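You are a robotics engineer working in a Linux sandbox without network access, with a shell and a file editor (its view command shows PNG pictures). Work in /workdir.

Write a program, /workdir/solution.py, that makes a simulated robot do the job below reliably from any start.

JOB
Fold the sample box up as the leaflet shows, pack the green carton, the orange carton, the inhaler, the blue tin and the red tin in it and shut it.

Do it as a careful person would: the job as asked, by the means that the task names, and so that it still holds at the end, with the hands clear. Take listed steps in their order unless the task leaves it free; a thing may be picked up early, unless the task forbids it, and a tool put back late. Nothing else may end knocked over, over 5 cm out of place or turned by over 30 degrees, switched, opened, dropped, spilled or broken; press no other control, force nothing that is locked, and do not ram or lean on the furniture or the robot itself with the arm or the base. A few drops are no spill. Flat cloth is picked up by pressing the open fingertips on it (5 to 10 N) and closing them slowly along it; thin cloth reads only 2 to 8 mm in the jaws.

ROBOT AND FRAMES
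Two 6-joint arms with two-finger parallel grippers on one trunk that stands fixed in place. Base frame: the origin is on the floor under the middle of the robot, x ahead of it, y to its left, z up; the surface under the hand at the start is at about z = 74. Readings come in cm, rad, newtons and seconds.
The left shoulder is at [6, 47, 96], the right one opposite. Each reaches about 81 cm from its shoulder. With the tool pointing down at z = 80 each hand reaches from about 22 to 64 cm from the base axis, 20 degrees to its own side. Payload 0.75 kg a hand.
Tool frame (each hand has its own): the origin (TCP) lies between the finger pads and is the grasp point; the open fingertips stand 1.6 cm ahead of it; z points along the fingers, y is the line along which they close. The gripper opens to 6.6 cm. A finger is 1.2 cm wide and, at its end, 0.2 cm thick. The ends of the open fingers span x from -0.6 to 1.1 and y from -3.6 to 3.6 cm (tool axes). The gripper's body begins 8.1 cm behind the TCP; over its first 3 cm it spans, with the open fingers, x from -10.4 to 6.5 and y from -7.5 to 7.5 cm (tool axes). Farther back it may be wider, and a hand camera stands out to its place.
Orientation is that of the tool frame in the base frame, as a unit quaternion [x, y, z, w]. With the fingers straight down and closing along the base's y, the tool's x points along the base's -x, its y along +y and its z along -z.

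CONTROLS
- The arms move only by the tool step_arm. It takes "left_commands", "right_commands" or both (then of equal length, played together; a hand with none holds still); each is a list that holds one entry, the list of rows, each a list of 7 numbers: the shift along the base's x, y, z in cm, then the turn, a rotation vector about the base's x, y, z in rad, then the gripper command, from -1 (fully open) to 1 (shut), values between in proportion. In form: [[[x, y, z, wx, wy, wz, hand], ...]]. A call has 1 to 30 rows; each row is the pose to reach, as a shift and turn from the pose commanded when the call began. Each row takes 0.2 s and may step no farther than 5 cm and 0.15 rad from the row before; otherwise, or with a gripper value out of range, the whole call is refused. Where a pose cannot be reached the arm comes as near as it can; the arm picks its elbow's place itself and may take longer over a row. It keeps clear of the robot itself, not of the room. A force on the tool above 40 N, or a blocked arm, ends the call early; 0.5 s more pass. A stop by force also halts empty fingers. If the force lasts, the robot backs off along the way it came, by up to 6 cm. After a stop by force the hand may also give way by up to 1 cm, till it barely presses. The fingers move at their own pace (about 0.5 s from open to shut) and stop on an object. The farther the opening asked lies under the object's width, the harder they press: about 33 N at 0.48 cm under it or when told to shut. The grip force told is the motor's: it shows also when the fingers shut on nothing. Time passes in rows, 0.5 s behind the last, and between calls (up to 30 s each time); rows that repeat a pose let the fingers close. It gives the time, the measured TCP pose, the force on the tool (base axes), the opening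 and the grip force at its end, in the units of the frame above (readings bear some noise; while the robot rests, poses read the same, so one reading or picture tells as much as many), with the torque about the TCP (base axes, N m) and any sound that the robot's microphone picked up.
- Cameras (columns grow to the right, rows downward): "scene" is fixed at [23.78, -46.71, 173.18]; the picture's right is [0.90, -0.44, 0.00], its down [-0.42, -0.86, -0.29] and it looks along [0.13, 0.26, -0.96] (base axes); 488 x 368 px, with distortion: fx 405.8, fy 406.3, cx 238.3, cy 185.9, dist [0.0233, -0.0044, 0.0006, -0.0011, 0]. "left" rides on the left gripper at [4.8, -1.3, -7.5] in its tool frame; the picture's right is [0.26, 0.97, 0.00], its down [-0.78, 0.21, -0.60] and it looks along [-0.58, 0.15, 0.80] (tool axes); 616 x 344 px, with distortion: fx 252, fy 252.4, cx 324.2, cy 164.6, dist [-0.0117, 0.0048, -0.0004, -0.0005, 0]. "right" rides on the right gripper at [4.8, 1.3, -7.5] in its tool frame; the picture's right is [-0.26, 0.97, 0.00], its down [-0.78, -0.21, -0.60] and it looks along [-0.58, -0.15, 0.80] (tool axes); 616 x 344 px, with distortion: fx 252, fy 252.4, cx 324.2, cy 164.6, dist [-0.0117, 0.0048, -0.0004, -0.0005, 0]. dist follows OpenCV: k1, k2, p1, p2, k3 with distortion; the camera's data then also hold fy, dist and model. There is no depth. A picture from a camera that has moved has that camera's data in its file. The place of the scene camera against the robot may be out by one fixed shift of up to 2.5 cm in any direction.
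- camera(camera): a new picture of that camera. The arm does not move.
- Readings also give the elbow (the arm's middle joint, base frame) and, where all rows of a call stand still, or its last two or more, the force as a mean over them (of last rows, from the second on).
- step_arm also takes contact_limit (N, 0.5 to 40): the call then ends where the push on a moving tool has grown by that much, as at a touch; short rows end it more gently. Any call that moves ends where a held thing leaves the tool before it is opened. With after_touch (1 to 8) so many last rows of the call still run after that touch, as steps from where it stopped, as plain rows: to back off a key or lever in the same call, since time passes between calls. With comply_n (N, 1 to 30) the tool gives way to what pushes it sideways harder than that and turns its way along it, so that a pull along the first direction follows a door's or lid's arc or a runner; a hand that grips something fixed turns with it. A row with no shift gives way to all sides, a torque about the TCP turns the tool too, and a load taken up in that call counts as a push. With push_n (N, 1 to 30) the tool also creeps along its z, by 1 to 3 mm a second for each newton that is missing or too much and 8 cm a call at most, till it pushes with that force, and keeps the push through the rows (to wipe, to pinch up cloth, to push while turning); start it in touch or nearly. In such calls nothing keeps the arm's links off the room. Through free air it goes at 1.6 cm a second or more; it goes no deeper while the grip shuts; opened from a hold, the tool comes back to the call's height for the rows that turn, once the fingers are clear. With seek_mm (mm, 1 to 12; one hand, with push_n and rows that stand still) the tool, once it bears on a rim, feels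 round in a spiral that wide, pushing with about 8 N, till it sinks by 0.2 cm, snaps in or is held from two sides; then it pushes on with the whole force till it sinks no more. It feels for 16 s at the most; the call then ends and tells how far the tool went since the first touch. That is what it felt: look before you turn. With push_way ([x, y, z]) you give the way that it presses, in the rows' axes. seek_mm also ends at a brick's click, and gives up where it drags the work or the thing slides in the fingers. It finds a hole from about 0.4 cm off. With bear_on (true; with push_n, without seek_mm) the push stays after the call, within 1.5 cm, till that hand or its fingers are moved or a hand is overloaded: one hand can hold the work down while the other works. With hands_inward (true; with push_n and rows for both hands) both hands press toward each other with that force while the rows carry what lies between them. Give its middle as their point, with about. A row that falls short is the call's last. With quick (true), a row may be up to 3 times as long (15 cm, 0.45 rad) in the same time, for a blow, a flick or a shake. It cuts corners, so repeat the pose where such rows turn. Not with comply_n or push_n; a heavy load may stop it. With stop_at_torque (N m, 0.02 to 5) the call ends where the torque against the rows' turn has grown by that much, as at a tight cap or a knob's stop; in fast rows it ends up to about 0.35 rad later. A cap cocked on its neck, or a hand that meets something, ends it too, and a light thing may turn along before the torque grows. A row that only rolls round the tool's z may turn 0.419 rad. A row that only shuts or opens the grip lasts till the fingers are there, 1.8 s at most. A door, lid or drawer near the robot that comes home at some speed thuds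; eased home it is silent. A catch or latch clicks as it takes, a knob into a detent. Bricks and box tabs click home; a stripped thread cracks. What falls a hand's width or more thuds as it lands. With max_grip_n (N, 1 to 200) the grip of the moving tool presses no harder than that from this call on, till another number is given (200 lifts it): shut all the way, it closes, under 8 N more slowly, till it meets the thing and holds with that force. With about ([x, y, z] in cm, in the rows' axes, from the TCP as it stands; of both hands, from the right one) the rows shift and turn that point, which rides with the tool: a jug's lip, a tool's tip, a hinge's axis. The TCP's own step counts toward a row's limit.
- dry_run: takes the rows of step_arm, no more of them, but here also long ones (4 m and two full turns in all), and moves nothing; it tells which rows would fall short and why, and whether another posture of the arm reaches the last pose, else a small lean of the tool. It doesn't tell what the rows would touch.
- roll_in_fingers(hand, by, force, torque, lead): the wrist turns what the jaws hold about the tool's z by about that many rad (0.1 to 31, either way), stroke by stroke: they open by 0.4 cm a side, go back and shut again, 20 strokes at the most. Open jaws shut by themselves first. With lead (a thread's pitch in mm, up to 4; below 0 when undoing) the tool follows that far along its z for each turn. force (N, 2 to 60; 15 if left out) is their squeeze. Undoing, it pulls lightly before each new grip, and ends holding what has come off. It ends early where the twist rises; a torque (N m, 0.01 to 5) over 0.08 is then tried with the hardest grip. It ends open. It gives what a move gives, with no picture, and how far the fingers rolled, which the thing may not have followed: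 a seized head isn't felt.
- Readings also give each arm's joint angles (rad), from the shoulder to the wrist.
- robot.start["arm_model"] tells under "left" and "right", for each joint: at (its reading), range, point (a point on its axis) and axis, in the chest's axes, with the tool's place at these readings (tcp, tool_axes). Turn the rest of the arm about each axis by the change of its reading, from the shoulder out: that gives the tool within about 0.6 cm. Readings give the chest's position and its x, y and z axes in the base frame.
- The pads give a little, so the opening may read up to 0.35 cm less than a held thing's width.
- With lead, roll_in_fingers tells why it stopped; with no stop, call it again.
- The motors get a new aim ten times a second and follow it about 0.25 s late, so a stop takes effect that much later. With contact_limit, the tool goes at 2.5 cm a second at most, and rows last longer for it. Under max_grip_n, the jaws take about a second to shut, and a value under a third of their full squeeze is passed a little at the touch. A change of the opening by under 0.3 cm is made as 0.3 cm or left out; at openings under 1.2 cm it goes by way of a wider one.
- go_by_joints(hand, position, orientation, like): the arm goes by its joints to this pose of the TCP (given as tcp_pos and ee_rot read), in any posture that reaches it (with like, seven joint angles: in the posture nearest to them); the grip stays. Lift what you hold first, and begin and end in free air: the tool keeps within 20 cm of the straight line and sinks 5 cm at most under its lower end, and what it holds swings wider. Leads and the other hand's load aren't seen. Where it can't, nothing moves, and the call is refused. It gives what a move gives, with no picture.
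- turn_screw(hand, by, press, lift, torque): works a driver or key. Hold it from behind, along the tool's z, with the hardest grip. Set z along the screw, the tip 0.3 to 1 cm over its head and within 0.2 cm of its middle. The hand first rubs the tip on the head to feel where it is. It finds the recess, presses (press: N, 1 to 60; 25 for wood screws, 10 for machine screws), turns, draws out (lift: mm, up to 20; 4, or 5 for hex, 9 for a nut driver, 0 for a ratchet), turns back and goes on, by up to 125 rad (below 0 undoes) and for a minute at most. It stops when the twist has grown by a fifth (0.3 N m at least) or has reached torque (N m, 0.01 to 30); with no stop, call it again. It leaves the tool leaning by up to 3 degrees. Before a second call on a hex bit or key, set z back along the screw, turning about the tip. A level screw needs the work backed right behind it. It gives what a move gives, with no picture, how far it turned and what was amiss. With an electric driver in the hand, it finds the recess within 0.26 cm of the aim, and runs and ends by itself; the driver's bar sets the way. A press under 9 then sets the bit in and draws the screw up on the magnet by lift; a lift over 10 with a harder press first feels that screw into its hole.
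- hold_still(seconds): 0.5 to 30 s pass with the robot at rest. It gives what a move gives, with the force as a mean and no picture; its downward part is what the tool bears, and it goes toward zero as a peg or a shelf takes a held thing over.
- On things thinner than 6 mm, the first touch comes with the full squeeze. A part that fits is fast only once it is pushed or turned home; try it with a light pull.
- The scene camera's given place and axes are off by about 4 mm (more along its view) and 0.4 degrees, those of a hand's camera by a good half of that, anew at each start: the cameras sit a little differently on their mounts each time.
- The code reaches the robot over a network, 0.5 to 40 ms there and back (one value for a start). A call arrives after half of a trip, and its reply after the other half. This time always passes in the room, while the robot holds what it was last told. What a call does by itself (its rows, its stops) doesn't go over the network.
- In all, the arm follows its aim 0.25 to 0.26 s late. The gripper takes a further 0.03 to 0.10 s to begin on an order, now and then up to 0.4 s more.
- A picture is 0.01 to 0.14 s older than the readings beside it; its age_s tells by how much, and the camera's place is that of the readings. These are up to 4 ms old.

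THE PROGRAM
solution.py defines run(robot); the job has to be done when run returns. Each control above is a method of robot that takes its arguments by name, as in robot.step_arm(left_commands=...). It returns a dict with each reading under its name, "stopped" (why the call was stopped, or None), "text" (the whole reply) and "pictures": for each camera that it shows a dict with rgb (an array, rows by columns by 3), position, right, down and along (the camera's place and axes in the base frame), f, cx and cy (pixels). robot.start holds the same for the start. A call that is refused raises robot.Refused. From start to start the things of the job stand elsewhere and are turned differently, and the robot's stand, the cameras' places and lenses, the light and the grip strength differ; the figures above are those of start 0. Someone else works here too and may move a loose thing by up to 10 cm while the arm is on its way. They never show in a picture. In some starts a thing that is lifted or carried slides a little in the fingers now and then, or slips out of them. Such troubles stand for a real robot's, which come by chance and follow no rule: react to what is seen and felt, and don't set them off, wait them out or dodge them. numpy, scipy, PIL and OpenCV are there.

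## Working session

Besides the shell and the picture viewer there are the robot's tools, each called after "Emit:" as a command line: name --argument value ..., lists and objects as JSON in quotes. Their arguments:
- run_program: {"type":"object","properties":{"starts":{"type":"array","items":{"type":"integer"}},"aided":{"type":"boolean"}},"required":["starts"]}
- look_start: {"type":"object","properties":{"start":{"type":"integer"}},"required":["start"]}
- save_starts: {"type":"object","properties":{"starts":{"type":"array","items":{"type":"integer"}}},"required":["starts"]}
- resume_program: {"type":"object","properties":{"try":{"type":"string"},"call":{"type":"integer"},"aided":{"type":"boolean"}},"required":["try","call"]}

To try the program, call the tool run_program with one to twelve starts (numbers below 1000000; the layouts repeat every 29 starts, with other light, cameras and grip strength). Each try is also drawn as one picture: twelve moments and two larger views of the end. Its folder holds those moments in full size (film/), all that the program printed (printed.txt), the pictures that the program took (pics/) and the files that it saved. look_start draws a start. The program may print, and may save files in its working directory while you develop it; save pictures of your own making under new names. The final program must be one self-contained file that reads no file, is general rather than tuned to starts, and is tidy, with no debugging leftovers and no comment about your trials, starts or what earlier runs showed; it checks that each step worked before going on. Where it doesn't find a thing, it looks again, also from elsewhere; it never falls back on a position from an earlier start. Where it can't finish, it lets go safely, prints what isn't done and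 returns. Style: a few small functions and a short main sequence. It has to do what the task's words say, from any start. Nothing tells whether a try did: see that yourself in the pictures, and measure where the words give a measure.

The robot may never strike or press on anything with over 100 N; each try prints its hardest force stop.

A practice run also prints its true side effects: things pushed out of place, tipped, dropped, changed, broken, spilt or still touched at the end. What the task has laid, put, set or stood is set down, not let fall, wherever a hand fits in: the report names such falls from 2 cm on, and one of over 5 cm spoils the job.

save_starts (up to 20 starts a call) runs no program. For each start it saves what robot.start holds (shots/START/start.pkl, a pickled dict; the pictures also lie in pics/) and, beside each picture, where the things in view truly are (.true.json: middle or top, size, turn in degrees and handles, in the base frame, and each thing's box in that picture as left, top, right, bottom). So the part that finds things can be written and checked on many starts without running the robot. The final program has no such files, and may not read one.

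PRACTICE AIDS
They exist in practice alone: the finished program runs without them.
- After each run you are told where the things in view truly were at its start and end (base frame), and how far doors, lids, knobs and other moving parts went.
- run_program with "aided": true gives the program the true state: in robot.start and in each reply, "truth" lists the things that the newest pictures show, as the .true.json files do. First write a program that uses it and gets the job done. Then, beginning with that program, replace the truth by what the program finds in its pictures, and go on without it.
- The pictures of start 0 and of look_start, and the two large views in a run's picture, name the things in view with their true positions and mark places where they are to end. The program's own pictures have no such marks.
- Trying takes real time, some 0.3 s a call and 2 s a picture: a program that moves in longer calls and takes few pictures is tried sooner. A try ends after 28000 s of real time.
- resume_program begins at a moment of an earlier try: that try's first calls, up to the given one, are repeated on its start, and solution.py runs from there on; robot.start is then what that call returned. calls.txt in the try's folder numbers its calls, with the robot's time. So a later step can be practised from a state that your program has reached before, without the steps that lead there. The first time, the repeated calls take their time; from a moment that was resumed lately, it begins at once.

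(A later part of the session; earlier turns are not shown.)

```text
truly, at the end (base frame, cm): sample box middle [29.9, -10.1, 74.1], turned 175.0 degrees; sample box right lid wing middle [21.4, -9.7, 77.3], turned to 95.6 degrees (shut 90.0, open 0.0); sample box lid middle [29.9, -10.8, 79.1], turned to 91.9 degrees (shut 90.0, open 0.0); sample box right side middle [20.8, -9.3, 76.6], turned to 89.4 degrees (shut 90.0, open 0.0); sample box wall top middle [30.5, -3.3, 79.1], turned to 85.6 degrees (shut 90.0, open 0.0); sample box right back ear middle [22.9, -16.3, 76.6], turned to 89.4 degrees (shut 90.0, open 0.0); sample box lid flap middle [30.5, -4.1, 77.2], turned to 87.7 degrees (shut 90.0, open 0.0); sample box inner wall middle [30.5, -3.6, 76.7], turned to 93.6 degrees (shut 90.0, open 0.0); sample box back wall middle [29.3, -17.3, 76.6], turned to 87.4 degrees (shut 90.0, open 0.0); sample box front wall middle [30.6, -2.9, 76.6], turned to 89.4 degrees (shut 90.0, open 0.0); sample box left side middle [39.1, -10.9, 76.6], turned to 89.4 degrees (shut 90.0, open 0.0); sample board middle [38.7, 15.9, 74.4], turned 10.0 degrees
truly, parts that move: sample box front wall turns from 90 (shut) to 0 (open) degrees: -0 at the start, -6.3 to 93.6 on the way, 89.4 at the end; sample box wall top turns from 90 (shut) to 0 (open) degrees: -0 at the start, -0.1 to 144.4 on the way, 85.6 at the end; sample box left front ear turns from 90 (shut) to 0 (open) degrees: -0 at the start, -19.4 to 116.4 on the way, 89.6 at the end; sample box inner wall turns from 90 (shut) to 0 (open) degrees: 0 at the start, -1.6 to 109.1 on the way, 93.6 at the end; sample box left side turns from 90 (shut) to 0 (open) degrees: 0 at the start, 0 to 143.2 on the way, 89.4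 at the end; sample box right front ear turns from 90 (shut) to 0 (open) degrees: -0 at the start, -13.4 to 128 on the way, 89.6 at the end; sample box right side turns from 90 (shut) to 0 (open) degrees: 0 at the start, 0 to 140 on the way, 89.4 at the end; sample box back wall turns from 90 (shut) to 0 (open) degrees: -0 at the start, -5.8 to 90.5 on the way, 87.4 at the end

start 71: the program ran to its end; ended at 1438 s after 976 calls; force stops 1, the hardest at 40 N; side effects: none; picture: runs/092_start71/film.png
truly, at the start (base frame, cm): sample box middle [32.0, -14.3, 74.1], turned -158.0 degrees; green carton middle [32.5, 17.4, 75.8], turned 128.0 degrees; sample box inside top [32.1, -14.5, 74.3], turned -158.0 degrees; orange carton middle [37.7, 21.5, 75.8], turned 128.0 degrees; inhaler middle [42.8, 26.1, 75.8], turned 128.0 degrees; blue tin middle [50.7, 27.0, 75.8], turned 128.0 degrees; red tin middle [46.1, 32.8, 75.8], turned 128.0 degrees; sample box inner wall middle [26.5, -0.2, 74.1], turned to 0.0 degrees (shut 90.0, open 0.0); sample box wall top middle [27.5, -2.8, 74.1], turned to -0.0 degrees (shut 90.0, open 0.0); sample box front wall middle [28.5, -5.4, 74.1], turned to -0.0 degrees (shut 90.0, open 0.0); sample box left front ear middle [39.2, -1.0, 74.1], turned to -0.0 degrees (shut 90.0, open 0.0); sample board middle [41.0, 24.1, 74.4], turned 128.0 degrees; sample box left side middle [42.8, -10.1, 74.1], turned to 0.0 degrees (shut 90.0, open 0.0); sample box right side middle [21.2, -18.6, 74.1], turned to 0.0 degrees (shut 90.0, open 0.0); sample box back wall middle [35.6, -23.3, 74.1], turned to -0.0 degrees (shut 90.0, open 0.0); sample box left back ear middle [46.3, -19.0, 74.1], turned to 0.0 degrees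 (shut 90.0, open 0.0)
truly, at the end (base frame, cm): sample box middle [30.6, -10.4, 74.1], turned -172.0 degrees; sample box right lid wing middle [22.2, -12.1, 77.3], turned to 94.4 degrees (shut 90.0, open 0.0); sample box lid middle [30.7, -11.2, 79.2], turned to 91.6 degrees (shut 90.0, open 0.0); sample box right side middle [21.5, -11.8, 76.6], turned to 89.4 degrees (shut 90.0, open 0.0); sample box wall top middle [29.6, -3.7, 79.1], turned to 87.1 degrees (shut 90.0, open 0.0); sample box right back ear middle [25.2, -18.2, 76.6], turned to 89.4 degrees (shut 90.0, open 0.0); sample box lid flap middle [29.7, -4.5, 77.3], turned to 87.9 degrees (shut 90.0, open 0.0); sample box inner wall middle [29.6, -4.0, 76.7], turned to 92.0 degrees (shut 90.0, open 0.0); sample box front wall middle [29.5, -3.3, 76.6], turned to 89.4 degrees (shut 90.0, open 0.0); sample box back wall middle [31.7, -17.6, 76.6], turned to 87.3 degrees (shut 90.0, open 0.0); sample board middle [41.0, 24.1, 74.4], turned 128.0 degrees; sample box left side middle [39.7, -9.1, 76.6], turned to 89.3 degrees (shut 90.0, open 0.0); sample box leaflet middle [61.3, -17.7, 87.3], turned -85.0 degrees
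truly, parts that move: sample box inner wall turns from 90 (shut) to 0 (open) degrees: 0 at the start, -1 to 106.1 on the way, 92 at the end; sample box wall top turns from 90 (shut) to 0 (open) degrees: -0 at the start, -0 to 143.4 on the way, 87.1 at the end; sample box front wall turns from 90 (shut) to 0 (open) degrees: -0 at the start, -1 to 101.8 on the way, 89.4 at the end; sample box left front ear turns from 90 (shut) to 0 (open) degrees: -0 at the start, -22.8 to 143.9 on the way, 89.6 at the end; sample box left side turns from 90 (shut) to 0 (open) degrees: 0 at the start, 0 to 146.3 on the way, 89.3 at the end; sample box right side turns from 90 (shut) to 0 (open) degrees: 0 at the start, 0 to 137.6 on the way, 89.4 at the end; sample box back wall turns from 90 (shut) to 0 (open) degrees: -0 at the start, -3.5 to 90.5 on the way, 87.3 at the end; sample box left back ear turns from 90 (shut) to 0 (open) degrees: 0 at the start, -22.9 to 152.1 on the way, 89.4 at the end

start 73: the program ran to its end; ended at 1567 s after 1056 calls; force stops 3, the hardest at 40 N; side effects: none; picture: runs/092_start73/film.png
truly, at the start (base frame, cm): sample box middle [29.1, -16.8, 74.1], turned -149.0 degrees; green carton middle [35.2, 14.5, 75.8], turned 93.0 degrees; sample box inside top [29.2, -16.9, 74.3], turned -149.0 degrees; orange carton middle [41.8, 14.9, 75.8], turned 93.0 degrees; inhaler middle [48.5, 15.8, 75.8], turned 93.0 degrees; blue tin middle [55.6, 12.0, 75.8], turned 93.0 degrees; red tin middle [55.1, 19.4, 75.8], turned 93.0 degrees; sample box left front ear middle [34.0, -2.4, 74.1], turned to -0.0 degrees (shut 90.0, open 0.0); sample box left side middle [39.1, -10.7, 74.1], turned to 0.0 degrees (shut 90.0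, open 0.0); sample box front wall middle [24.1, -8.6, 74.1], turned to -0.0 degrees (shut 90.0, open 0.0); sample box wall top middle [22.7, -6.2, 74.1], turned to -0.0 degrees (shut 90.0, open 0.0); sample box inner wall middle [21.2, -3.9, 74.1], turned to 0.0 degrees (shut 90.0, open 0.0); sample box left back ear middle [44.0, -18.9, 74.1], turned to 0.0 degrees (shut 90.0, open 0.0); sample box back wall middle [34.2, -25.0, 74.1], turned to -0.0 degrees (shut 90.0, open 0.0); sample box right side middle [19.2, -22.8, 74.1], turned to 0.0 degrees (shut 90.0, open 0.0); sample board middle [46.0, 15.1, 74.4], turned 93.0 degrees
truly, at the end (base frame, cm): sample box middle [30.4, -10.7, 74.1], turned -172.0 degrees; sample box right lid wing middle [21.8, -12.3, 77.2], turned to 90.8 degrees (shut 90.0, open 0.0); sample box lid middle [30.5, -11.4, 79.1], turned to 92.5 degrees (shut 90.0, open 0.0); sample box right side middle [21.3, -12.0, 76.6], turned to 89.5 degrees (shut 90.0, open 0.0); sample box wall top middle [29.4, -3.9, 79.1], turned to 77.3 degrees (shut 90.0, open 0.0); sample box lid flap middle [29.5, -4.7, 77.1], turned to 87.2 degrees (shut 90.0, open 0.0); sample box inner wall middle [29.4, -4.3, 76.8], turned to 101.6 degrees (shut 90.0, open 0.0); sample box front wall middle [29.3, -3.6, 76.6], turned to 89.6 degrees (shut 90.0, open 0.0); sample box back wall middle [31.4, -17.9, 76.6], turned to 87.4 degrees (shut 90.0, open 0.0); sample box left side middle [39.4, -9.4, 76.6], turned to 89.5 degrees (shut 90.0, open 0.0); sample board middle [46.0, 15.1, 74.4], turned 93.0 degrees
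truly, parts that move: sample box left front ear turns from 90 (shut) to 0 (open) degrees: -0 at the start, -15 to 116.3 on the way, 89.6 at the end; sample box left side turns from 90 (shut) to 0 (open) degrees: 0 at the start, 0 to 141.3 on the way, 89.5 at the end; sample box front wall turns from 90 (shut) to 0 (open) degrees: -0 at the start, -6.1 to 94.1 on the way, 89.6 at the end; sample box wall top turns from 90 (shut) to 0 (open) degrees: -0 at the start, -0.9 to 143.3 on the way, 77.3 at the end; sample box inner wall turns from 90 (shut) to 0 (open) degrees: 0 at the start, -1 to 131 on the way, 101.6 at the end; sample box left back ear turns from 90 (shut) to 0 (open) degrees: 0 at the start, -15.3 to 147.9 on the way, 89.4 at the end; sample box back wall turns from 90 (shut) to 0 (open) degrees: -0 at the start, -1.6 to 90.5 on the way, 87.4 at the end; sample box right side turns from 90 (shut) to 0 (open) degrees: 0 at the start, -0.1 to 137.2 on the way, 89.5 at the end

start 74: the program ran to its end; ended at 1311 s after 907 calls; force stops 1, the hardest at 42 N; side effects: none; picture: runs/092_start74/film.png
truly, at the start (base frame, cm): sample box middle [34.5, -11.6, 74.1], turned 169.0 degrees; green carton middle [47.4, 19.1, 75.8], turned -86.0 degrees; sample box inside top [34.5, -11.8, 74.3], turned 169.0 degrees; orange carton middle [40.8, 18.6, 75.8], turned -86.0 degrees; inhaler middle [34.0, 17.7, 75.8], turned -86.0 degrees; blue tin middle [27.0, 21.4, 75.8], turned -86.0 degrees; red tin middle [27.5, 14.1, 75.8], turned -86.0 degrees; sample box right front ear middle [25.1, 0.2, 74.1], turned to -0.0 degrees (shut 90.0, open 0.0); sample box right side middle [23.1, -9.3, 74.1], turned to 0.0 degrees (shut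 90.0, open 0.0); sample box front wall middle [36.4, -2.2, 74.1], turned to -0.0 degrees (shut 90.0, open 0.0); sample box wall top middle [37.0, 0.5, 74.1], turned to -0.0 degrees (shut 90.0, open 0.0); sample box inner wall middle [37.5, 3.2, 74.1], turned to -0.0 degrees (shut 90.0, open 0.0); sample board middle [36.6, 18.4, 74.4], turned -86.0 degrees; sample box right back ear middle [21.2, -18.7, 74.1], turned to 0.0 degrees (shut 90.0, open 0.0); sample box back wall middle [32.6, -21.1, 74.1], turned to -0.0 degrees (shut 90.0, open 0.0); sample box left front ear middle [47.8, -4.4, 74.1], turned to -0.0 degrees (shut 90.0, open 0.0)
truly, at the end (base frame, cm): sample box middle [29.5, -11.0, 74.1], turned 175.0 degrees; sample box inside top [29.5, -11.1, 74.3], turned 175.0 degrees; sample box right lid wing middle [21.0, -10.7, 77.1], turned to 94.5 degrees (shut 90.0, open 0.0); sample box lid middle [29.5, -11.6, 78.9], turned to 93.2 degrees (shut 90.0, open 0.0); sample box right side middle [20.4, -10.2, 76.6], turned to 89.4 degrees (shut 90.0, open 0.0); sample box wall top middle [30.1, -4.1, 79.1], turned to 82.3 degrees (shut 90.0, open 0.0); sample box right back ear middle [22.6, -17.3, 76.6], turned to 89.4 degrees (shut 90.0, open 0.0); sample box lid flap middle [30.0, -4.9, 76.8], turned to 86.6 degrees (shut 90.0, open 0.0); sample box inner wall middle [30.1, -4.5, 76.7], turned to 96.8 degrees (shut 90.0, open 0.0); sample box back wall middle [28.9, -18.2, 76.6], turned to 87.9 degrees (shut 90.0, open 0.0); sample box front wall middle [30.1, -3.8, 76.6], turned to 89.5 degrees (shut 90.0, open 0.0); sample board middle [36.6, 18.3, 74.4], turned -86.0 degrees; sample box left side middle [38.7, -11.7, 76.6], turned to 89.4 degrees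 (shut 90.0, open 0.0)
truly, parts that move: sample box right front ear turns from 90 (shut) to 0 (open) degrees: -0 at the start, -9.7 to 140.1 on the way, 89.6 at the end; sample box right side turns from 90 (shut) to 0 (open) degrees: 0 at the start, 0 to 138.2 on the way, 89.4 at the end; sample box front wall turns from 90 (shut) to 0 (open) degrees: -0 at the start, -4.9 to 98.9 on the way, 89.5 at the end; sample box wall top turns from 90 (shut) to 0 (open) degrees: -0 at the start, -0 to 146.6 on the way, 82.3 at the end; sample box inner wall turns from 90 (shut) to 0 (open) degrees: -0 at the start, -1.1 to 109.2 on the way, 96.8 at the end; sample box right back ear turns from 90 (shut) to 0 (open) degrees: 0 at the start, -9.7 to 156.9 on the way, 89.4 at the end; sample box back wall turns from 90 (shut) to 0 (open) degrees: -0 at the start, -5.1 to 90.5 on the way, 87.9 at the end; sample box left front ear turns from 90 (shut) to 0 (open) degrees: -0 at the start, -21.4 to 133.4 on the way, 89.6 at the end

start 75: the program ran to its end; ended at 1293 s after 865 calls; force stops 5, the hardest at 40 N; side effects: none; picture: runs/092_start75/film.png
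truly, at the start (base frame, cm): sample box middle [29.6, -17.9, 74.1], turned 172.0 degrees; green carton middle [44.0, 31.5, 75.8], turned 22.0 degrees; sample box inside top [29.6, -18.1, 74.3], turned 172.0 degrees; orange carton middle [46.4, 25.3, 75.8], turned 22.0 degrees; inhaler middle [49.3, 19.2, 75.8], turned 22.0 degrees; blue tin middle [48.0, 11.3, 75.8], turned 22.0 degrees; red tin middle [54.9, 14.1, 75.8], turned 22.0 degrees; sample box wall top middle [31.3, -5.6, 74.1], turned to -0.0 degrees (shut 90.0, open 0.0); sample box inner wall middle [31.7, -2.9, 74.1], turned to -0.0 degrees (shut 90.0, open 0.0); sample box front wall middle [30.9, -8.4, 74.1], turned to -0.0 degrees (shut 90.0, open 0.0); sample box left front ear middle [42.4, -9.8, 74.1], turned to -0.0 degrees (shut 90.0, open 0.0); sample box left side middle [41.1, -19.5, 74.1], turned to 0.0 degrees (shut 90.0, open 0.0); sample board middle [48.0, 21.4, 74.4], turned 22.0 degrees; sample box back wall middle [28.3, -27.5, 74.1], turned to -0.0 degrees (shut 90.0, open 0.0); sample box left back ear middle [39.8, -29.0, 74.1], turned to 0.0 degrees (shut 90.0, open 0.0); sample box leaflet middle [65.4, -25.7, 87.3], turned -95.0 degrees
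truly, at the end (base frame, cm): sample box middle [29.7, -10.0, 74.1], turned -171.0 degrees; sample box right lid wing middle [21.2, -11.8, 77.1], turned to 93.1 degrees (shut 90.0, open 0.0); sample box lid middle [29.8, -10.7, 78.9], turned to 93.3 degrees (shut 90.0, open 0.0); sample box right side middle [20.6, -11.5, 76.6], turned to 89.4 degrees (shut 90.0, open 0.0); sample box wall top middle [28.6, -3.3, 79.1], turned to 84.2 degrees (shut 90.0, open 0.0); sample box right back ear middle [24.4, -17.8, 76.6], turned to 89.4 degrees (shut 90.0, open 0.0); sample box lid flap middle [28.7, -4.1, 76.8], turned to 86.3 degrees (shut 90.0, open 0.0); sample box inner wall middle [28.6, -3.6, 76.7], turned to 94.9 degrees (shut 90.0, open 0.0); sample box back wall middle [30.8, -17.2, 76.6], turned to 87.5 degrees (shut 90.0, open 0.0); sample box front wall middle [28.5, -2.9, 76.6], turned to 89.4 degrees (shut 90.0, open 0.0); sample box left side middle [38.7, -8.6, 76.6], turned to 89.4 degrees (shut 90.0, open 0.0); sample board middle [48.0, 21.4, 74.4], turned 22.0 degrees
truly, parts that move: sample box wall top turns from 90 (shut) to 0 (open) degrees: -0 at the start, -0.2 to 143 on the way, 84.2 at the end; sample box inner wall turns from 90 (shut) to 0 (open) degrees: -0 at the start, -0.9 to 106.9 on the way, 94.9 at the end; sample box front wall turns from 90 (shut) to 0 (open) degrees: -0 at the start, -6.1 to 97.1 on the way, 89.4 at the end; sample box left front ear turns from 90 (shut) to 0 (open) degrees: -0 at the start, -33.7 to 127 on the way, 89.6 at the end; sample box left side turns from 90 (shut) to 0 (open) degrees: 0 at the start, 0 to 148.9 on the way, 89.4 at the end; sample box back wall turns from 90 (shut) to 0 (open) degrees: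 -0 at the start, -6.8 to 90.5 on the way, 87.5 at the end; sample box left back ear turns from 90 (shut) to 0 (open) degrees: 0 at the start, -33.7 to 151.9 on the way, 89.4 at the end; sample box lid turns from 90 (shut) to 0 (open) degrees: -0 at the start, -0.9 to 93.4 on the way, 93.3 at the end

start 76: the program ran to its end; ended at 1455 s after 981 calls; force stops 2, the hardest at 41 N; side effects: none; picture: runs/092_start76/film.png
truly, at the start (base frame, cm): sample box middle [38.0, -9.3, 74.1], turned 150.0 degrees; green carton middle [44.4, 20.5, 75.8], turned -134.0 degrees; sample box inside top [37.9, -9.4, 74.3], turned 150.0 degrees; orange carton middle [39.7, 25.0, 75.8], turned -134.0 degrees; inhaler middle [34.5, 29.4, 75.8], turned -134.0 degrees; blue tin middle [32.4, 37.1, 75.8], turned -134.0 degrees; red tin middle [27.3, 31.8, 75.8], turned -134.0 degrees; sample board middle [36.7, 27.9, 74.4], turned -134.0 degrees; sample box right side middle [27.9, -3.5, 74.1], turned to 0.0 degrees (shut 90.0, open 0.0); sample box right front ear middle [32.7, 4.9, 74.1], turned to -0.0 degrees (shut 90.0, open 0.0); sample box right back ear middle [23.2, -11.9, 74.1], turned to 0.0 degrees (shut 90.0, open 0.0); sample box front wall middle [42.8, -0.9, 74.1], turned to -0.0 degrees (shut 90.0, open 0.0); sample box wall top middle [44.1, 1.5, 74.1], turned to -0.0 degrees (shut 90.0, open 0.0); sample box inner wall middle [45.5, 3.9, 74.1], turned to 0.0 degrees (shut 90.0, open 0.0); sample box back wall middle [33.3, -17.6, 74.1], turned to -0.0 degrees (shut 90.0, open 0.0); sample box right lid wing middle [19.5, -20.6, 74.1], turned to 0.0 degrees (shut 90.0, open 0.0)
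truly, at the end (base frame, cm): sample box middle [31.0, -6.8, 74.1], turned 175.0 degrees; sample box right lid wing middle [22.5, -6.4, 77.1], turned to 95.1 degrees (shut 90.0, open 0.0); sample box right side middle [21.9, -6.0, 76.6], turned to 89.4 degrees (shut 90.0, open 0.0); sample box lid middle [31.0, -7.5, 79.0], turned to 93.3 degrees (shut 90.0, open 0.0); sample box wall top middle [31.7, 0.0, 79.1], turned to 86.5 degrees (shut 90.0, open 0.0); sample box right back ear middle [24.0, -13.0, 76.6], turned to 89.4 degrees (shut 90.0, open 0.0); sample box lid flap middle [31.6, -0.8, 76.9], turned to 86.1 degrees (shut 90.0, open 0.0); sample box inner wall middle [31.6, -0.4, 76.7], turned to 92.9 degrees (shut 90.0, open 0.0); sample box back wall middle [30.4, -14.0, 76.6], turned to 87.5 degrees (shut 90.0, open 0.0); sample box front wall middle [31.7, 0.3, 76.6], turned to 89.4 degrees (shut 90.0, open 0.0); sample board middle [36.7, 27.9, 74.4], turned -134.0 degrees; sample box left side middle [40.2, -7.7, 76.6], turned to 89.4 degrees (shut 90.0, open 0.0)
truly, parts that move: sample box right side turns from 90 (shut) to 0 (open) degrees: 0 at the start, 0 to 141.1 on the way, 89.4 at the end; sample box right front ear turns from 90 (shut) to 0 (open) degrees: -0 at the start, -13.6 to 147.9 on the way, 89.6 at the end; sample box right back ear turns from 90 (shut) to 0 (open) degrees: 0 at the start, -13.6 to 158.8 on the way, 89.4 at the end; sample box front wall turns from 90 (shut) to 0 (open) degrees: -0 at the start, -4.8 to 103.1 on the way, 89.4 at the end; sample box wall top turns from 90 (shut) to 0 (open) degrees: -0 at the start, -0.1 to 146.8 on the way, 86.5 at the end; sample box inner wall turns from 90 (shut) to 0 (open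) degrees: 0 at the start, -1.8 to 107.9 on the way, 92.9 at the end; sample box back wall turns from 90 (shut) to 0 (open) degrees: -0 at the start, -1.2 to 90.7 on the way, 87.5 at the end; sample box right lid wing turns from 90 (shut) to 0 (open) degrees: 0 at the start, 0 to 166.8 on the way, 95.1 at the end

start 77: the program ran to its end; ended at 1291 s after 873 calls; force stops 1, the hardest at 40 N; side effects: none; picture: runs/092_start77/film.png
truly, at the start (base frame, cm): sample box middle [38.9, -23.6, 74.1], turned -160.0 degrees; green carton middle [49.4, 21.5, 75.8], turned -3.0 degrees; sample box inside top [39.0, -23.7, 74.3], turned -160.0 degrees; orange carton middle [49.0, 14.9, 75.8], turned -3.0 degrees; inhaler middle [49.1, 8.1, 75.8], turned -3.0 degrees; blue tin middle [44.6, 1.5, 75.8], turned -3.0 degrees; red tin middle [52.0, 1.1, 75.8], turned -3.0 degrees; sample board middle [48.8, 10.7, 74.4], turned -3.0 degrees; sample box front wall middle [35.6, -14.5, 74.1], turned to -0.0 degrees (shut 90.0, open 0.0); sample box right side middle [28.0, -27.6, 74.1], turned to 0.0 degrees (shut 90.0, open 0.0); sample box wall top middle [34.6, -11.9, 74.1], turned to -0.0 degrees (shut 90.0, open 0.0); sample box right front ear middle [24.6, -18.5, 74.1], turned to -0.0 degrees (shut 90.0, open 0.0); sample box back wall middle [42.2, -32.6, 74.1], turned to -0.0 degrees (shut 90.0, open 0.0); sample box inner wall middle [33.7, -9.4, 74.1], turned to 0.0 degrees (shut 90.0, open 0.0); sample box right back ear middle [31.3, -36.6, 74.1], turned to 0.0 degrees (shut 90.0, open 0.0); sample box left side middle [49.8, -19.6, 74.1], turned to 0.0 degrees (shut 90.0, open 0.0)
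truly, at the end (base frame, cm): sample box middle [30.4, -11.0, 74.1], turned 174.0 degrees; sample box right lid wing middle [21.9, -10.5, 77.3], turned to 96.6 degrees (shut 90.0, open 0.0); sample box lid middle [30.4, -11.7, 79.1], turned to 91.7 degrees (shut 90.0, open 0.0); sample box right side middle [21.3, -10.1, 76.6], turned to 89.4 degrees (shut 90.0, open 0.0); sample box wall top middle [31.1, -4.2, 79.1], turned to 82.7 degrees (shut 90.0, open 0.0); sample box right back ear middle [23.4, -17.2, 76.6], turned to 89.4 degrees (shut 90.0, open 0.0); sample box lid flap middle [31.0, -5.0, 77.2], turned to 87.8 degrees (shut 90.0, open 0.0); sample box inner wall middle [31.1, -4.5, 76.7], turned to 96.4 degrees (shut 90.0, open 0.0); sample box back wall middle [29.7, -18.2, 76.6], turned to 87.4 degrees (shut 90.0, open 0.0); sample box front wall middle [31.1, -3.8, 76.6], turned to 89.5 degrees (shut 90.0, open 0.0); sample box left side middle [39.6, -11.9, 76.6], turned to 89.4 degrees (shut 90.0, open 0.0); sample board middle [48.8, 10.7, 74.4], turned -3.0 degrees
truly, parts that move: sample box front wall turns from 90 (shut) to 0 (open) degrees: -0 at the start, -3.5 to 96.4 on the way, 89.5 at the end; sample box right side turns from 90 (shut) to 0 (open) degrees: 0 at the start, 0 to 138 on the way, 89.4 at the end; sample box wall top turns from 90 (shut) to 0 (open) degrees: -0 at the start, -0.1 to 136.4 on the way, 82.7 at the end; sample box right front ear turns from 90 (shut) to 0 (open) degrees: -0 at the start, -6.9 to 124.9 on the way, 89.6 at the end; sample box back wall turns from 90 (shut) to 0 (open) degrees: -0 at the start, -3.6 to 90.5 on the way, 87.4 at the end; sample box inner wall turns from 90 (shut) to 0 (open)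 degrees: 0 at the start, -0.9 to 108.2 on the way, 96.4 at the end; sample box right back ear turns from 90 (shut) to 0 (open) degrees: 0 at the start, -6.9 to 156.1 on the way, 89.4 at the end; sample box left side turns from 90 (shut) to 0 (open) degrees: 0 at the start, 0 to 143.3 on the way, 89.4 at the end

start 84: the program ran to its end; ended at 1341 s after 898 calls; force stops 1, the hardest at 40 N; side effects: none; picture: runs/092_start84/film.png
truly, at the start (base frame, cm): sample box middle [43.6, -22.3, 74.1], turned -169.0 degrees; green carton middle [48.7, 21.5, 75.8], turned -7.0 degrees; sample box inside top [43.7, -22.4, 74.3], turned -169.0 degrees; orange carton middle [47.9, 15.0, 75.8], turned -7.0 degrees; inhaler middle [47.5, 8.2, 75.8], turned -7.0 degrees; blue tin middle [42.5, 2.0, 75.8], turned -7.0 degrees; red tin middle [49.8, 1.0, 75.8], turned -7.0 degrees; sample box right front ear middle [30.4, -14.8, 74.1], turned to -0.0 degrees (shut 90.0, open 0.0); sample box front wall middle [41.9, -12.8, 74.1], turned to -0.0 degrees (shut 90.0, open 0.0); sample box wall top middle [41.3, -10.1, 74.1], turned to -0.0 degrees (shut 90.0, open 0.0); sample box inner wall middle [40.8, -7.4, 74.1], turned to 0.0 degrees (shut 90.0, open 0.0); sample box right side middle [32.2, -24.4, 74.1], turned to 0.0 degrees (shut 90.0, open 0.0); sample board middle [47.3, 10.8, 74.4], turned -7.0 degrees; sample box right back ear middle [34.0, -33.8, 74.1], turned to 0.0 degrees (shut 90.0, open 0.0); sample box left front ear middle [53.2, -10.5, 74.1], turned to -0.0 degrees (shut 90.0, open 0.0); sample box back wall middle [45.4, -31.7, 74.1], turned to -0.0 degrees (shut 90.0, open 0.0)
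truly, at the end (base frame, cm): sample box middle [31.1, -10.4, 74.1], turned 174.0 degrees; sample box right lid wing middle [22.5, -9.9, 77.3], turned to 93.6 degrees (shut 90.0, open 0.0); sample box right side middle [22.0, -9.4, 76.6], turned to 89.4 degrees (shut 90.0, open 0.0); sample box lid middle [31.0, -11.1, 79.1], turned to 91.9 degrees (shut 90.0, open 0.0); sample box wall top middle [31.8, -3.6, 79.1], turned to 83.1 degrees (shut 90.0, open 0.0); sample box lid flap middle [31.8, -4.4, 77.2], turned to 87.6 degrees (shut 90.0, open 0.0); sample box inner wall middle [31.8, -4.0, 76.7], turned to 96.0 degrees (shut 90.0, open 0.0); sample box back wall middle [30.3, -17.6, 76.6], turned to 87.4 degrees (shut 90.0, open 0.0); sample box front wall middle [31.9, -3.3, 76.6], turned to 89.5 degrees (shut 90.0, open 0.0); sample box left side middle [40.2, -11.4, 76.6], turned to 89.4 degrees (shut 90.0, open 0.0); sample board middle [47.4, 10.8, 74.4], turned -7.0 degrees
truly, parts that move: sample box right front ear turns from 90 (shut) to 0 (open) degrees: -0 at the start, -11.8 to 145.5 on the way, 89.6 at the end; sample box front wall turns from 90 (shut) to 0 (open) degrees: -0 at the start, -0.6 to 102.2 on the way, 89.5 at the end; sample box wall top turns from 90 (shut) to 0 (open) degrees: -0 at the start, -0.1 to 145.8 on the way, 83.1 at the end; sample box inner wall turns from 90 (shut) to 0 (open) degrees: 0 at the start, -1.2 to 108.7 on the way, 96 at the end; sample box right side turns from 90 (shut) to 0 (open) degrees: 0 at the start, 0 to 140.2 on the way, 89.4 at the end; sample box right back ear turns from 90 (shut) to 0 (open) degrees: 0 at the start, -11.8 to 156.4 on the way, 89.4 at the end; sample box left front ear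 turns from 90 (shut) to 0 (open) degrees: -0 at the start, -17.5 to 145.5 on the way, 89.6 at the end; sample box back wall turns from 90 (shut) to 0 (open) degrees: -0 at the start, -1.7 to 90.5 on the way, 87.4 at the end

start 118: the program ran to its end; ended at 1276 s after 860 calls; force stops 3, the hardest at 48 N; side effects: none; picture: runs/092_start118/film.png
truly, at the start (base frame, cm): sample box middle [36.0, -31.3, 74.1], turned 177.0 degrees; green carton middle [44.7, -4.5, 75.8], turned -159.0 degrees; sample box inside top [36.0, -31.5, 74.3], turned 177.0 degrees; orange carton middle [42.4, 1.7, 75.8], turned -159.0 degrees; inhaler middle [39.6, 7.9, 75.8], turned -159.0 degrees; blue tin middle [41.1, 15.7, 75.8], turned -159.0 degrees; red tin middle [34.1, 13.1, 75.8], turned -159.0 degrees; sample board middle [40.9, 5.6, 74.4], turned -159.0 degrees; sample box inner wall middle [36.8, -16.2, 74.1], turned to 0.0 degrees (shut 90.0, open 0.0); sample box right front ear middle [24.9, -21.0, 74.1], turned to -0.0 degrees (shut 90.0, open 0.0); sample box wall top middle [36.6, -18.9, 74.1], turned to -0.0 degrees (shut 90.0, open 0.0); sample box front wall middle [36.5, -21.7, 74.1], turned to -0.0 degrees (shut 90.0, open 0.0); sample box right side middle [24.4, -30.8, 74.1], turned to 0.0 degrees (shut 90.0, open 0.0); sample box left front ear middle [48.1, -22.1, 74.1], turned to -0.0 degrees (shut 90.0, open 0.0); sample box left side middle [47.6, -31.9, 74.1], turned to 0.0 degrees (shut 90.0, open 0.0); sample box right back ear middle [24.0, -40.3, 74.1], turned to 0.0 degrees (shut 90.0, open 0.0)
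truly, at the end (base frame, cm): sample box middle [38.4, -22.3, 74.1], turned -165.0 degrees; sample box right lid wing middle [30.2, -24.8, 77.4], turned to 93.4 degrees (shut 90.0, open 0.0); sample box lid middle [38.6, -23.0, 79.2], turned to 91.1 degrees (shut 90.0, open 0.0); sample box right side middle [29.5, -24.6, 76.6], turned to 89.2 degrees (shut 90.0, open 0.0); sample box right back ear middle [33.9, -30.5, 76.6], turned to 89.4 degrees (shut 90.0, open 0.0); sample box wall top middle [36.7, -15.6, 79.1], turned to 83.9 degrees (shut 90.0, open 0.0); sample box lid flap middle [36.9, -16.4, 77.4], turned to 88.3 degrees (shut 90.0, open 0.0); sample box inner wall middle [36.8, -16.0, 76.7], turned to 95.2 degrees (shut 90.0, open 0.0); sample box back wall middle [40.2, -29.3, 76.6], turned to 87.3 degrees (shut 90.0, open 0.0); sample box front wall middle [36.6, -15.3, 76.6], turned to 89.4 degrees (shut 90.0, open 0.0); sample box left side middle [47.3, -20.0, 76.6], turned to 89.4 degrees (shut 90.0, open 0.0); sample board middle [41.0, 5.6, 74.4], turned -159.0 degrees
truly, parts that move: sample box inner wall turns from 90 (shut) to 0 (open) degrees: 0 at the start, -0.7 to 108.2 on the way, 95.2 at the end; sample box right front ear turns from 90 (shut) to 0 (open) degrees: -0 at the start, -27.8 to 124.2 on the way, 89.6 at the end; sample box wall top turns from 90 (shut) to 0 (open) degrees: -0 at the start, -0 to 144 on the way, 83.9 at the end; sample box front wall turns from 90 (shut) to 0 (open) degrees: -0 at the start, -4.7 to 94.9 on the way, 89.4 at the end; sample box right side turns from 90 (shut) to 0 (open) degrees: 0 at the start, 0 to 147.1 on the way, 89.2 at the end; sample box left front ear turns from 90 (shut) to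 0 (open) degrees: -0 at the start, -4.6 to 118.4 on the way, 89.6 at the end; sample box left side turns from 90 (shut) to 0 (open) degrees: 0 at the start, 0 to 135.4 on the way, 89.4 at the end; sample box right back ear turns from 90 (shut) to 0 (open) degrees: 0 at the start, -27.7 to 155.3 on the way, 89.4 at the end
```

```bash
cd /workdir; for s in 58 61 63 69 71 73 74 75 76 77 84 118; do echo "-- $s takes $(grep -c '> take' runs/092_start$s/log.txt) rolls $(grep -c '> roll_over' runs/092_start$s/log.txt) tucks $(grep -c '> tuck_flap' runs/092_start$s/log.txt) printed: $(cat runs/092_start$s/printed.txt | head -2)"; grep -E "FAILED|STOPPED|   ! |OFF|again|tight" runs/092_start$s/log.txt | grep -v "heard: click\|left the tool" | cut -c1-150; done
```

```text
-- 58 takes 5 rolls 1 tucks 1 printed: 
   ! 649.8 row 3 (left hand): the force at 40 N  < move let_go release
-- 61 takes 5 rolls 1 tucks 1 printed: 
   ! 130.1 row 4 (right hand): the force at 40 N  < move press bend_over
-- 63 takes 5 rolls 1 tucks 1 printed: 
   ! 138.6 row 2 (right hand): the force at 40 N  < move press bend_over
-- 69 takes 5 rolls 1 tucks 1 printed: 
   ! 139.2 row 3 (right hand): the force at 40 N  < move press bend_over
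   ! 274.0 row 3 (right hand): the force at 43 N  < move press bend_over
-- 71 takes 5 rolls 1 tucks 1 printed: 
   ! 796.6 row 4 (left hand): the force at 40 N  < move follow insist
-- 73 takes 5 rolls 2 tucks 1 printed: 
   ! 157.6 row 4 (right hand): the force at 40 N  < move press bend_over
  FAILED in squeeze_home the tabs do not take
look 842.0 (37.7 -8.0 14.3) off (0.4 0.3 1.0) front=50 top=24(+12)* inner=73(-12)* FS=78 FFE=77(-12)* FBE=69 NS=75 NFE=75 NBE=65 | 0.87 again
   ! 928.2 row 4 (right hand): the force at 40 N  < move follow insist
   ! 1146.1 row 4 (right hand): the force at 40 N  < move press stroke
  FAILED in stroke a move was stopped
-- 74 takes 6 rolls 1 tucks 1 printed: 
   ! 277.3 row 3 (right hand): the force at 42 N  < move press bend_over
-- 75 takes 5 rolls 1 tucks 1 printed: 
   ! 137.1  right reach: row 3 (row 3: the arm would meet the robot's body; short by 0.1 cm and 0.0 rad) < move press bend_over
   ! 139.6 row 2 (right hand): the force at 40 N  < move press bend_over
  tight -1.3  (2.5, 1)
   ! 158.5  right reach: row 20 (row 20: the arm would meet the robot's body; short by 0.0 cm and 0.0 rad) < move press stroke
   ! 159.8  right reach: row 1 (row 1: the arm would meet the robot's body; short by 0.7 cm and 0.017 rad) < move press stroke
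   ! 160.7 row 2 (right hand): the force at 40 N  < move stroke g
  FAILED in stroke a move was stopped
   ! 313.4 row 3 (right hand): the force at 40 N  < move press bend_over
   ! 451.1 row 4 (right hand): the force at 40 N  < move press act
   ! 452.1 row 3 (right hand): the force at 40 N  < move press act
-- 76 takes 6 rolls 1 tucks 2 printed: 
   ! 810.7 row 4 (left hand): the force at 40 N  < move let_go release
   ! 1379.8 row 3 (right hand): the force at 41 N  < move follow lower
  FAILED in tuck_flap a move was stopped
look 1402.2 (30.8 -7.2 -5.3) off (-0.1 -0.1 0.5) front=89 top=86(-4) inner=94(+3) back=49 lid=38 flap=35(+33)* FS=89 FFE=90 FBE=89 FW=90 NS=89 NFE=90 
-- 77 takes 6 rolls 1 tucks 1 printed: 
   ! 156.6  right reach: row 2 (row 2: the arm would meet the robot's body; short by 0.2 cm and 0.017 rad) < move press bend_over
   ! 158.0  right reach: row 1 (row 1: the arm would meet the robot's body; short by 1.7 cm and 0.017 rad) < move press bend_over
   ! 158.8 row 2 (right hand): the force at 40 N  < move bend_over g
  FAILED in bend_over a move was stopped
-- 84 takes 5 rolls 1 tucks 1 printed: 
   ! 155.6 row 3 (right hand): the force at 40 N  < move press bend_over
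-- 118 takes 5 rolls 1 tucks 1 printed: 
   ! 143.7 row 3 (right hand): the force at 48 N  < move press bend_over
   ! 145.1 row 5 (right hand): the force at 40 N  < move press bend_over
   ! 236.0 row 3 (right hand): the force at 40 N  < move press bend_over
  tight -0.1 HOLD (-1,)
```

```bash
cd /workdir; for s in 58 61 63 69 71 73 74 75 76 77 84 118; do echo "-- $s"; grep "locate" runs/092_start$s/log.txt | tail -5 | sed -E 's/ +locate [0-9.]+ //; s/\([^)]*\) in box//; s/off \([^)]*\)//' | tr '\n' ';' ; echo; done; cd dev; python s13.py 092 | cut -c1-230; python s11.py 092 | cut -c1-220
```

```text
-- 58
green carton  (4.8 1.1 86.4)  z 75.2 tilt 0;orange carton  (0.1 1.6 -91.8)  z 75.2 tilt 0;inhaler  (-4.8 0.4 94.2)  z 75.2 tilt 0;blue tin  (2.4 -5.1 -39.9)  z 75.2 tilt 0;red tin  (-2.3 -5.4 10.0)  z 75.2 tilt 0;
-- 61
green carton  (5.3 1.3 90.3)  z 75.2 tilt 0;orange carton  (0.5 1.7 86.0)  z 75.2 tilt 0;inhaler  (-4.6 1.2 86.0)  z 75.2 tilt 0;blue tin  (2.8 -4.4 30.0)  z 75.2 tilt 0;red tin  (-1.9 -5.3 30.0)  z 75.2 tilt 0;
-- 63
green carton  (4.6 1.7 -91.5)  z 75.2 tilt 0;orange carton  (0.3 1.8 -90.0)  z 75.2 tilt 0;inhaler  (-4.8 0.6 91.8)  z 75.2 tilt 0;blue tin  (2.6 -5.1 99.5)  z 75.2 tilt 0;red tin  (-2.0 -5.3 89.9)  z 75.2 tilt 0;
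-- 69
green carton  (5.1 0.9 88.1)  z 75.2 tilt 0;orange carton  (0.2 1.3 91.9)  z 75.2 tilt 0;inhaler  (-4.8 1.3 95.9)  z 75.2 tilt 0;blue tin  (2.3 -4.0 -0.1)  z 75.2 tilt 0;red tin  (-2.1 -4.8 -10.0)  z 75.2 tilt 0;
-- 71
green carton  (5.2 1.1 86.7)  z 75.2 tilt 0;orange carton  (0.1 1.3 88.1)  z 75.2 tilt 0;inhaler  (-4.7 1.2 86.1)  z 75.2 tilt 0;blue tin  (2.9 -5.2 70.0)  z 75.2 tilt 0;red tin  (-2.0 -5.6 90.0)  z 75.2 tilt 0;
-- 73
green carton  (5.1 1.2 87.1)  z 75.2 tilt 0;orange carton  (0.4 1.8 86.1)  z 75.2 tilt 0;inhaler  (-4.6 1.2 88.0)  z 75.2 tilt 0;blue tin  (2.8 -4.4 50.0)  z 75.2 tilt 0;red tin  (-1.8 -4.8 50.0)  z 75.2 tilt 0;
-- 74
green carton  (4.3 2.1 -98.2)  z 75.2 tilt 0;orange carton  (0.1 1.4 -90.3)  z 75.2 tilt 0;inhaler  (-4.4 0.7 89.8)  z 75.2 tilt 0;blue tin  (2.6 -4.2 139.8)  z 75.2 tilt 0;red tin  (-2.1 -5.6 89.9)  z 75.2 tilt 0;
-- 75
green carton  (5.0 0.6 88.2)  z 75.2 tilt 0;orange carton  (0.0 1.9 -90.0)  z 75.2 tilt 0;inhaler  (-4.6 1.2 84.0)  z 75.2 tilt 0;blue tin  (2.7 -4.7 -9.9)  z 75.2 tilt 0;red tin  (-1.9 -5.3 -30.0)  z 75.2 tilt 0;
-- 76
green carton  (4.4 1.2 -84.1)  z 75.2 tilt 0;orange carton  (0.2 1.7 -92.3)  z 75.2 tilt 0;inhaler  (-4.8 0.7 95.8)  z 75.2 tilt 0;blue tin  (2.6 -4.3 -100.2)  z 75.2 tilt 0;red tin  (-2.1 -5.0 170.2)  z 75.2 tilt 0;
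-- 77
green carton  (4.4 1.7 -88.7)  z 75.2 tilt 0;orange carton  (0.1 1.1 89.9)  z 75.2 tilt 0;inhaler  (-4.6 1.0 91.7)  z 75.2 tilt 0;blue tin  (2.6 -4.4 159.9)  z 75.2 tilt 0;red tin  (-1.8 -4.8 149.9)  z 75.2 tilt 0;
-- 84
green carton  (4.4 1.9 -89.1)  z 75.2 tilt 0;orange carton  (0.2 1.6 92.1)  z 75.2 tilt 0;inhaler  (-4.8 0.8 86.2)  z 75.2 tilt 0;blue tin  (2.6 -4.6 160.1)  z 75.2 tilt 0;red tin  (-1.8 -5.0 149.9)  z 75.2 tilt 0;
-- 118
green carton  (5.1 0.8 91.8)  z 75.2 tilt 0;orange carton  (0.1 1.9 88.1)  z 75.2 tilt 0;inhaler  (-4.4 1.7 86.0)  z 75.2 tilt 0;blue tin  (2.7 -5.2 -10.0)  z 75.2 tilt 0;red tin  (-2.1 -5.6 10.0)  z 75.2 tilt 0;
092 118 f47 t66 S77/79 E75/77 | UP(7.2 2.0) f87 t87 S77/90 E90/89 | z2.6 f87 V222 S77/90 E90/89 F32
092 58 f52 t66 S83/80 E82/81 | UP(7.4 3.8) f88 t69 S83/81 E99/103 | z7.0 f88 V158 S83/81 E99/103 | z6.2 f87 V169 S83/84 E98/104 | z4.5 f84 V191 S83/92 E91/100 F34
092 61 f44 t64 S78/77 E75/74 | UP(7.5 3.8) f90 t56 S78/74 E105/106 | z7.6 f86 V148 S78/76 E100/101 | z5.9 f91 V171 S78/84 E107/111 | z4.6 f86 V190 S78/92 E89/98 F23
092 63 f47 t68 S83/79 E81/77 | UP(7.5 3.9) f87 t68 S83/79 E97/103 | z7.1 f87 V156 S83/79 E97/103 | z5.7 f86 V175 S83/87 E92/103 | z4.6 f84 V188 S83/90 E89/94 F25
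092 69 f48 t67 S81/78 E79/77 | UP(7.4 3.8) f89 t68 S81/79 E103/107 | z7.0 f89 V158 S81/79 E103/107 | z5.6 f84 V174 S81/87 E95/102 | z4.8 f84 V186 S81/91 E89/96 F25
092 71 f51 t66 S84/77 E83/81 | UP(7.3 0.2) f90 t97 S90/77 E90/90 | z1.1 f90 V232 S90/77 E90/90 F31
092 73 f46 t66 S79/78 E76/76 | UP(7.4 2.0) f88 t98 S79/90 E90/90 | z2.8 f88 V217 S79/90 E90/90 F28
092 74 f50 t68 S83/77 E81/78 | UP(7.5 3.6) f87 t70 S81/79 E98/105 | z6.9 f87 V158 S81/79 E98/105 | z5.5 f82 V177 S81/88 E90/103 | z4.8 f83 V186 S81/91 E89/102 F31
092 75 f49 t67 S83/79 E81/78 | UP(7.3 4.2) f91 t66 S81/80 E101/108 | z7.4 f91 V157 S81/80 E101/108 | z5.9 f86 V171 S81/85 E92/103 | z5.8 f85 V173 S81/86 E91/102 | z4.8 f83 V187 S81/90 E89/95 F20
092 76 f51 t67 S83/82 E82/82 | UP(7.4 3.8) f87 t70 S83/82 E98/98 | z6.9 f87 V158 S83/82 E98/98 | z5.8 f84 V173 S87/82 E97/99 | z4.9 f83 V186 S90/82 E91/93 F23
092 77 f46 t65 S78/77 E76/75 | UP(7.6 4.1) f88 t67 S78/78 E104/105 | z7.3 f88 V156 S78/78 E104/105 | z6.2 f92 V170 S78/84 E110/112 | z5.7 f92 V177 S78/85 E109/113 | z4.6 f89 V193 S78/92 E90/106 F27
092 84 f52 t67 S82/82 E81/81 | UP(7.4 3.8) f87 t70 S82/82 E100/100 | z7.0 f87 V158 S82/82 E100/100 | z5.3 f82 V178 S82/89 E96/96 | z4.8 f83 V186 S82/91 E95/96 F19
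092_start118 off -0.0 (7.8 10.4)90/63/66 (6.3 8.9)90/63/78 (5.4 7.8)87/67/101 R85/70/98 (5.6 6.8)85/70/99 R87/74/100 (6.2 5.7)87/74/95 R89/76/97 (7.2 8.3)90/76/97
092_start58 off 0.1 (7.6 10.3)90/62/69 (6.4 9.0)90/63/79 (5.6 7.8)89/65/104 (5.4 7.8)89/65/108 R88/68/108 (5.6 6.9)89/66/109 R90/69/110 (6.0 5.9)90/69/106 R89/80/102
092_start61 off -0.1 (7.8 10.5)90/64/68 (5.5 7.6)90/65/110 (5.5 7.6)90/65/112 R90/63/115 (5.7 7.0)90/63/112 R90/68/114 (6.1 6.0)90/68/107 R90/75/106 (7.1 7.7)90/75/97
092_start63 off 0.1 (7.7 10.2)90/63/70 (6.3 9.0)90/64/79 (5.6 7.8)88/66/104 R86/70/105 (5.7 7.0)87/69/102 R87/74/103 (6.0 6.0)88/73/101 R89/78/100 (7.2 7.5)89/78/96
092_start69 off -0.3 (7.6 10.2)90/61/70 (6.2 8.8)90/62/88 (5.4 7.7)90/63/110 R90/62/113 (5.6 7.0)90/62/110 R90/67/109 (6.0 6.1)90/66/107 R87/83/93 (7.2 7.6)87/83/93
092_start71 off 0.2 (7.9 10.6)90/62/68 (5.5 7.8)89/64/108 (5.5 7.7)89/64/109 R89/67/110 (5.6 6.9)90/65/110 R90/69/112 (6.1 6.0)90/69/105 R88/76/101 (6.9 7.7)88/76/96
092_start73 off 0.3 (7.6 10.6)90/62/71 (6.2 8.8)90/62/83 (5.4 7.8)90/63/110 R90/64/115 (5.7 7.0)90/63/111 R90/70/114 (6.0 6.0)90/70/108 R89/77/108 (7.3 7.6)89/76/96
092_start74 off -0.5 (7.8 10.5)90/62/67 (6.4 9.0)90/63/81 (5.6 7.6)88/66/102 (5.4 7.7)88/66/106 R86/68/106 (5.6 6.8)88/65/105 R90/68/107 (6.0 6.1)90/67/104 R87/81/93
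092_start75 off 0.4 (7.7 10.5)90/63/68 (5.5 7.7)89/65/105 (5.3 7.9)89/65/108 R87/69/107 (5.6 7.0)89/66/104 R90/71/109 (6.1 6.0)90/71/103 R90/75/103 (6.9 7.9)90/75/98
092_start76 off -0.1 (7.7 10.4)90/64/67 (6.3 8.9)90/64/80 (5.5 7.7)90/64/111 R90/61/118 (5.6 6.9)90/60/116 R90/62/116 (5.8 6.0)90/64/113 R91/67/109 (8.1 5.9)90/67/91
092_start76 off -0.1 (8.1 5.9)90/67/91 R90/68/84
092_start76 off -0.1 (7.9 10.2)90/63/46 (6.4 8.8)90/65/79 (5.6 7.9)89/66/101 (5.5 7.7)88/66/106 R86/72/106 (5.7 6.9)88/69/105 R90/70/109 (5.9 6.0)90/69/109 R90/74/110
092_start77 off -0.0 (7.8 10.3)90/62/75 (6.3 9.1)90/62/80 (5.6 7.8)88/66/100 (5.4 7.8)88/66/104 R88/69/105 (5.8 6.6)89/67/103 R90/69/106 (6.1 6.1)90/68/103 R89/81/95
092_start84 off -0.4 (7.7 10.4)90/62/70 (6.4 8.9)90/63/81 (5.6 7.9)90/64/104 (5.4 7.9)90/64/109 R90/62/113 (5.8 6.7)90/62/104 R90/62/105 (6.0 6.0)90/63/100 R86/84/105
```

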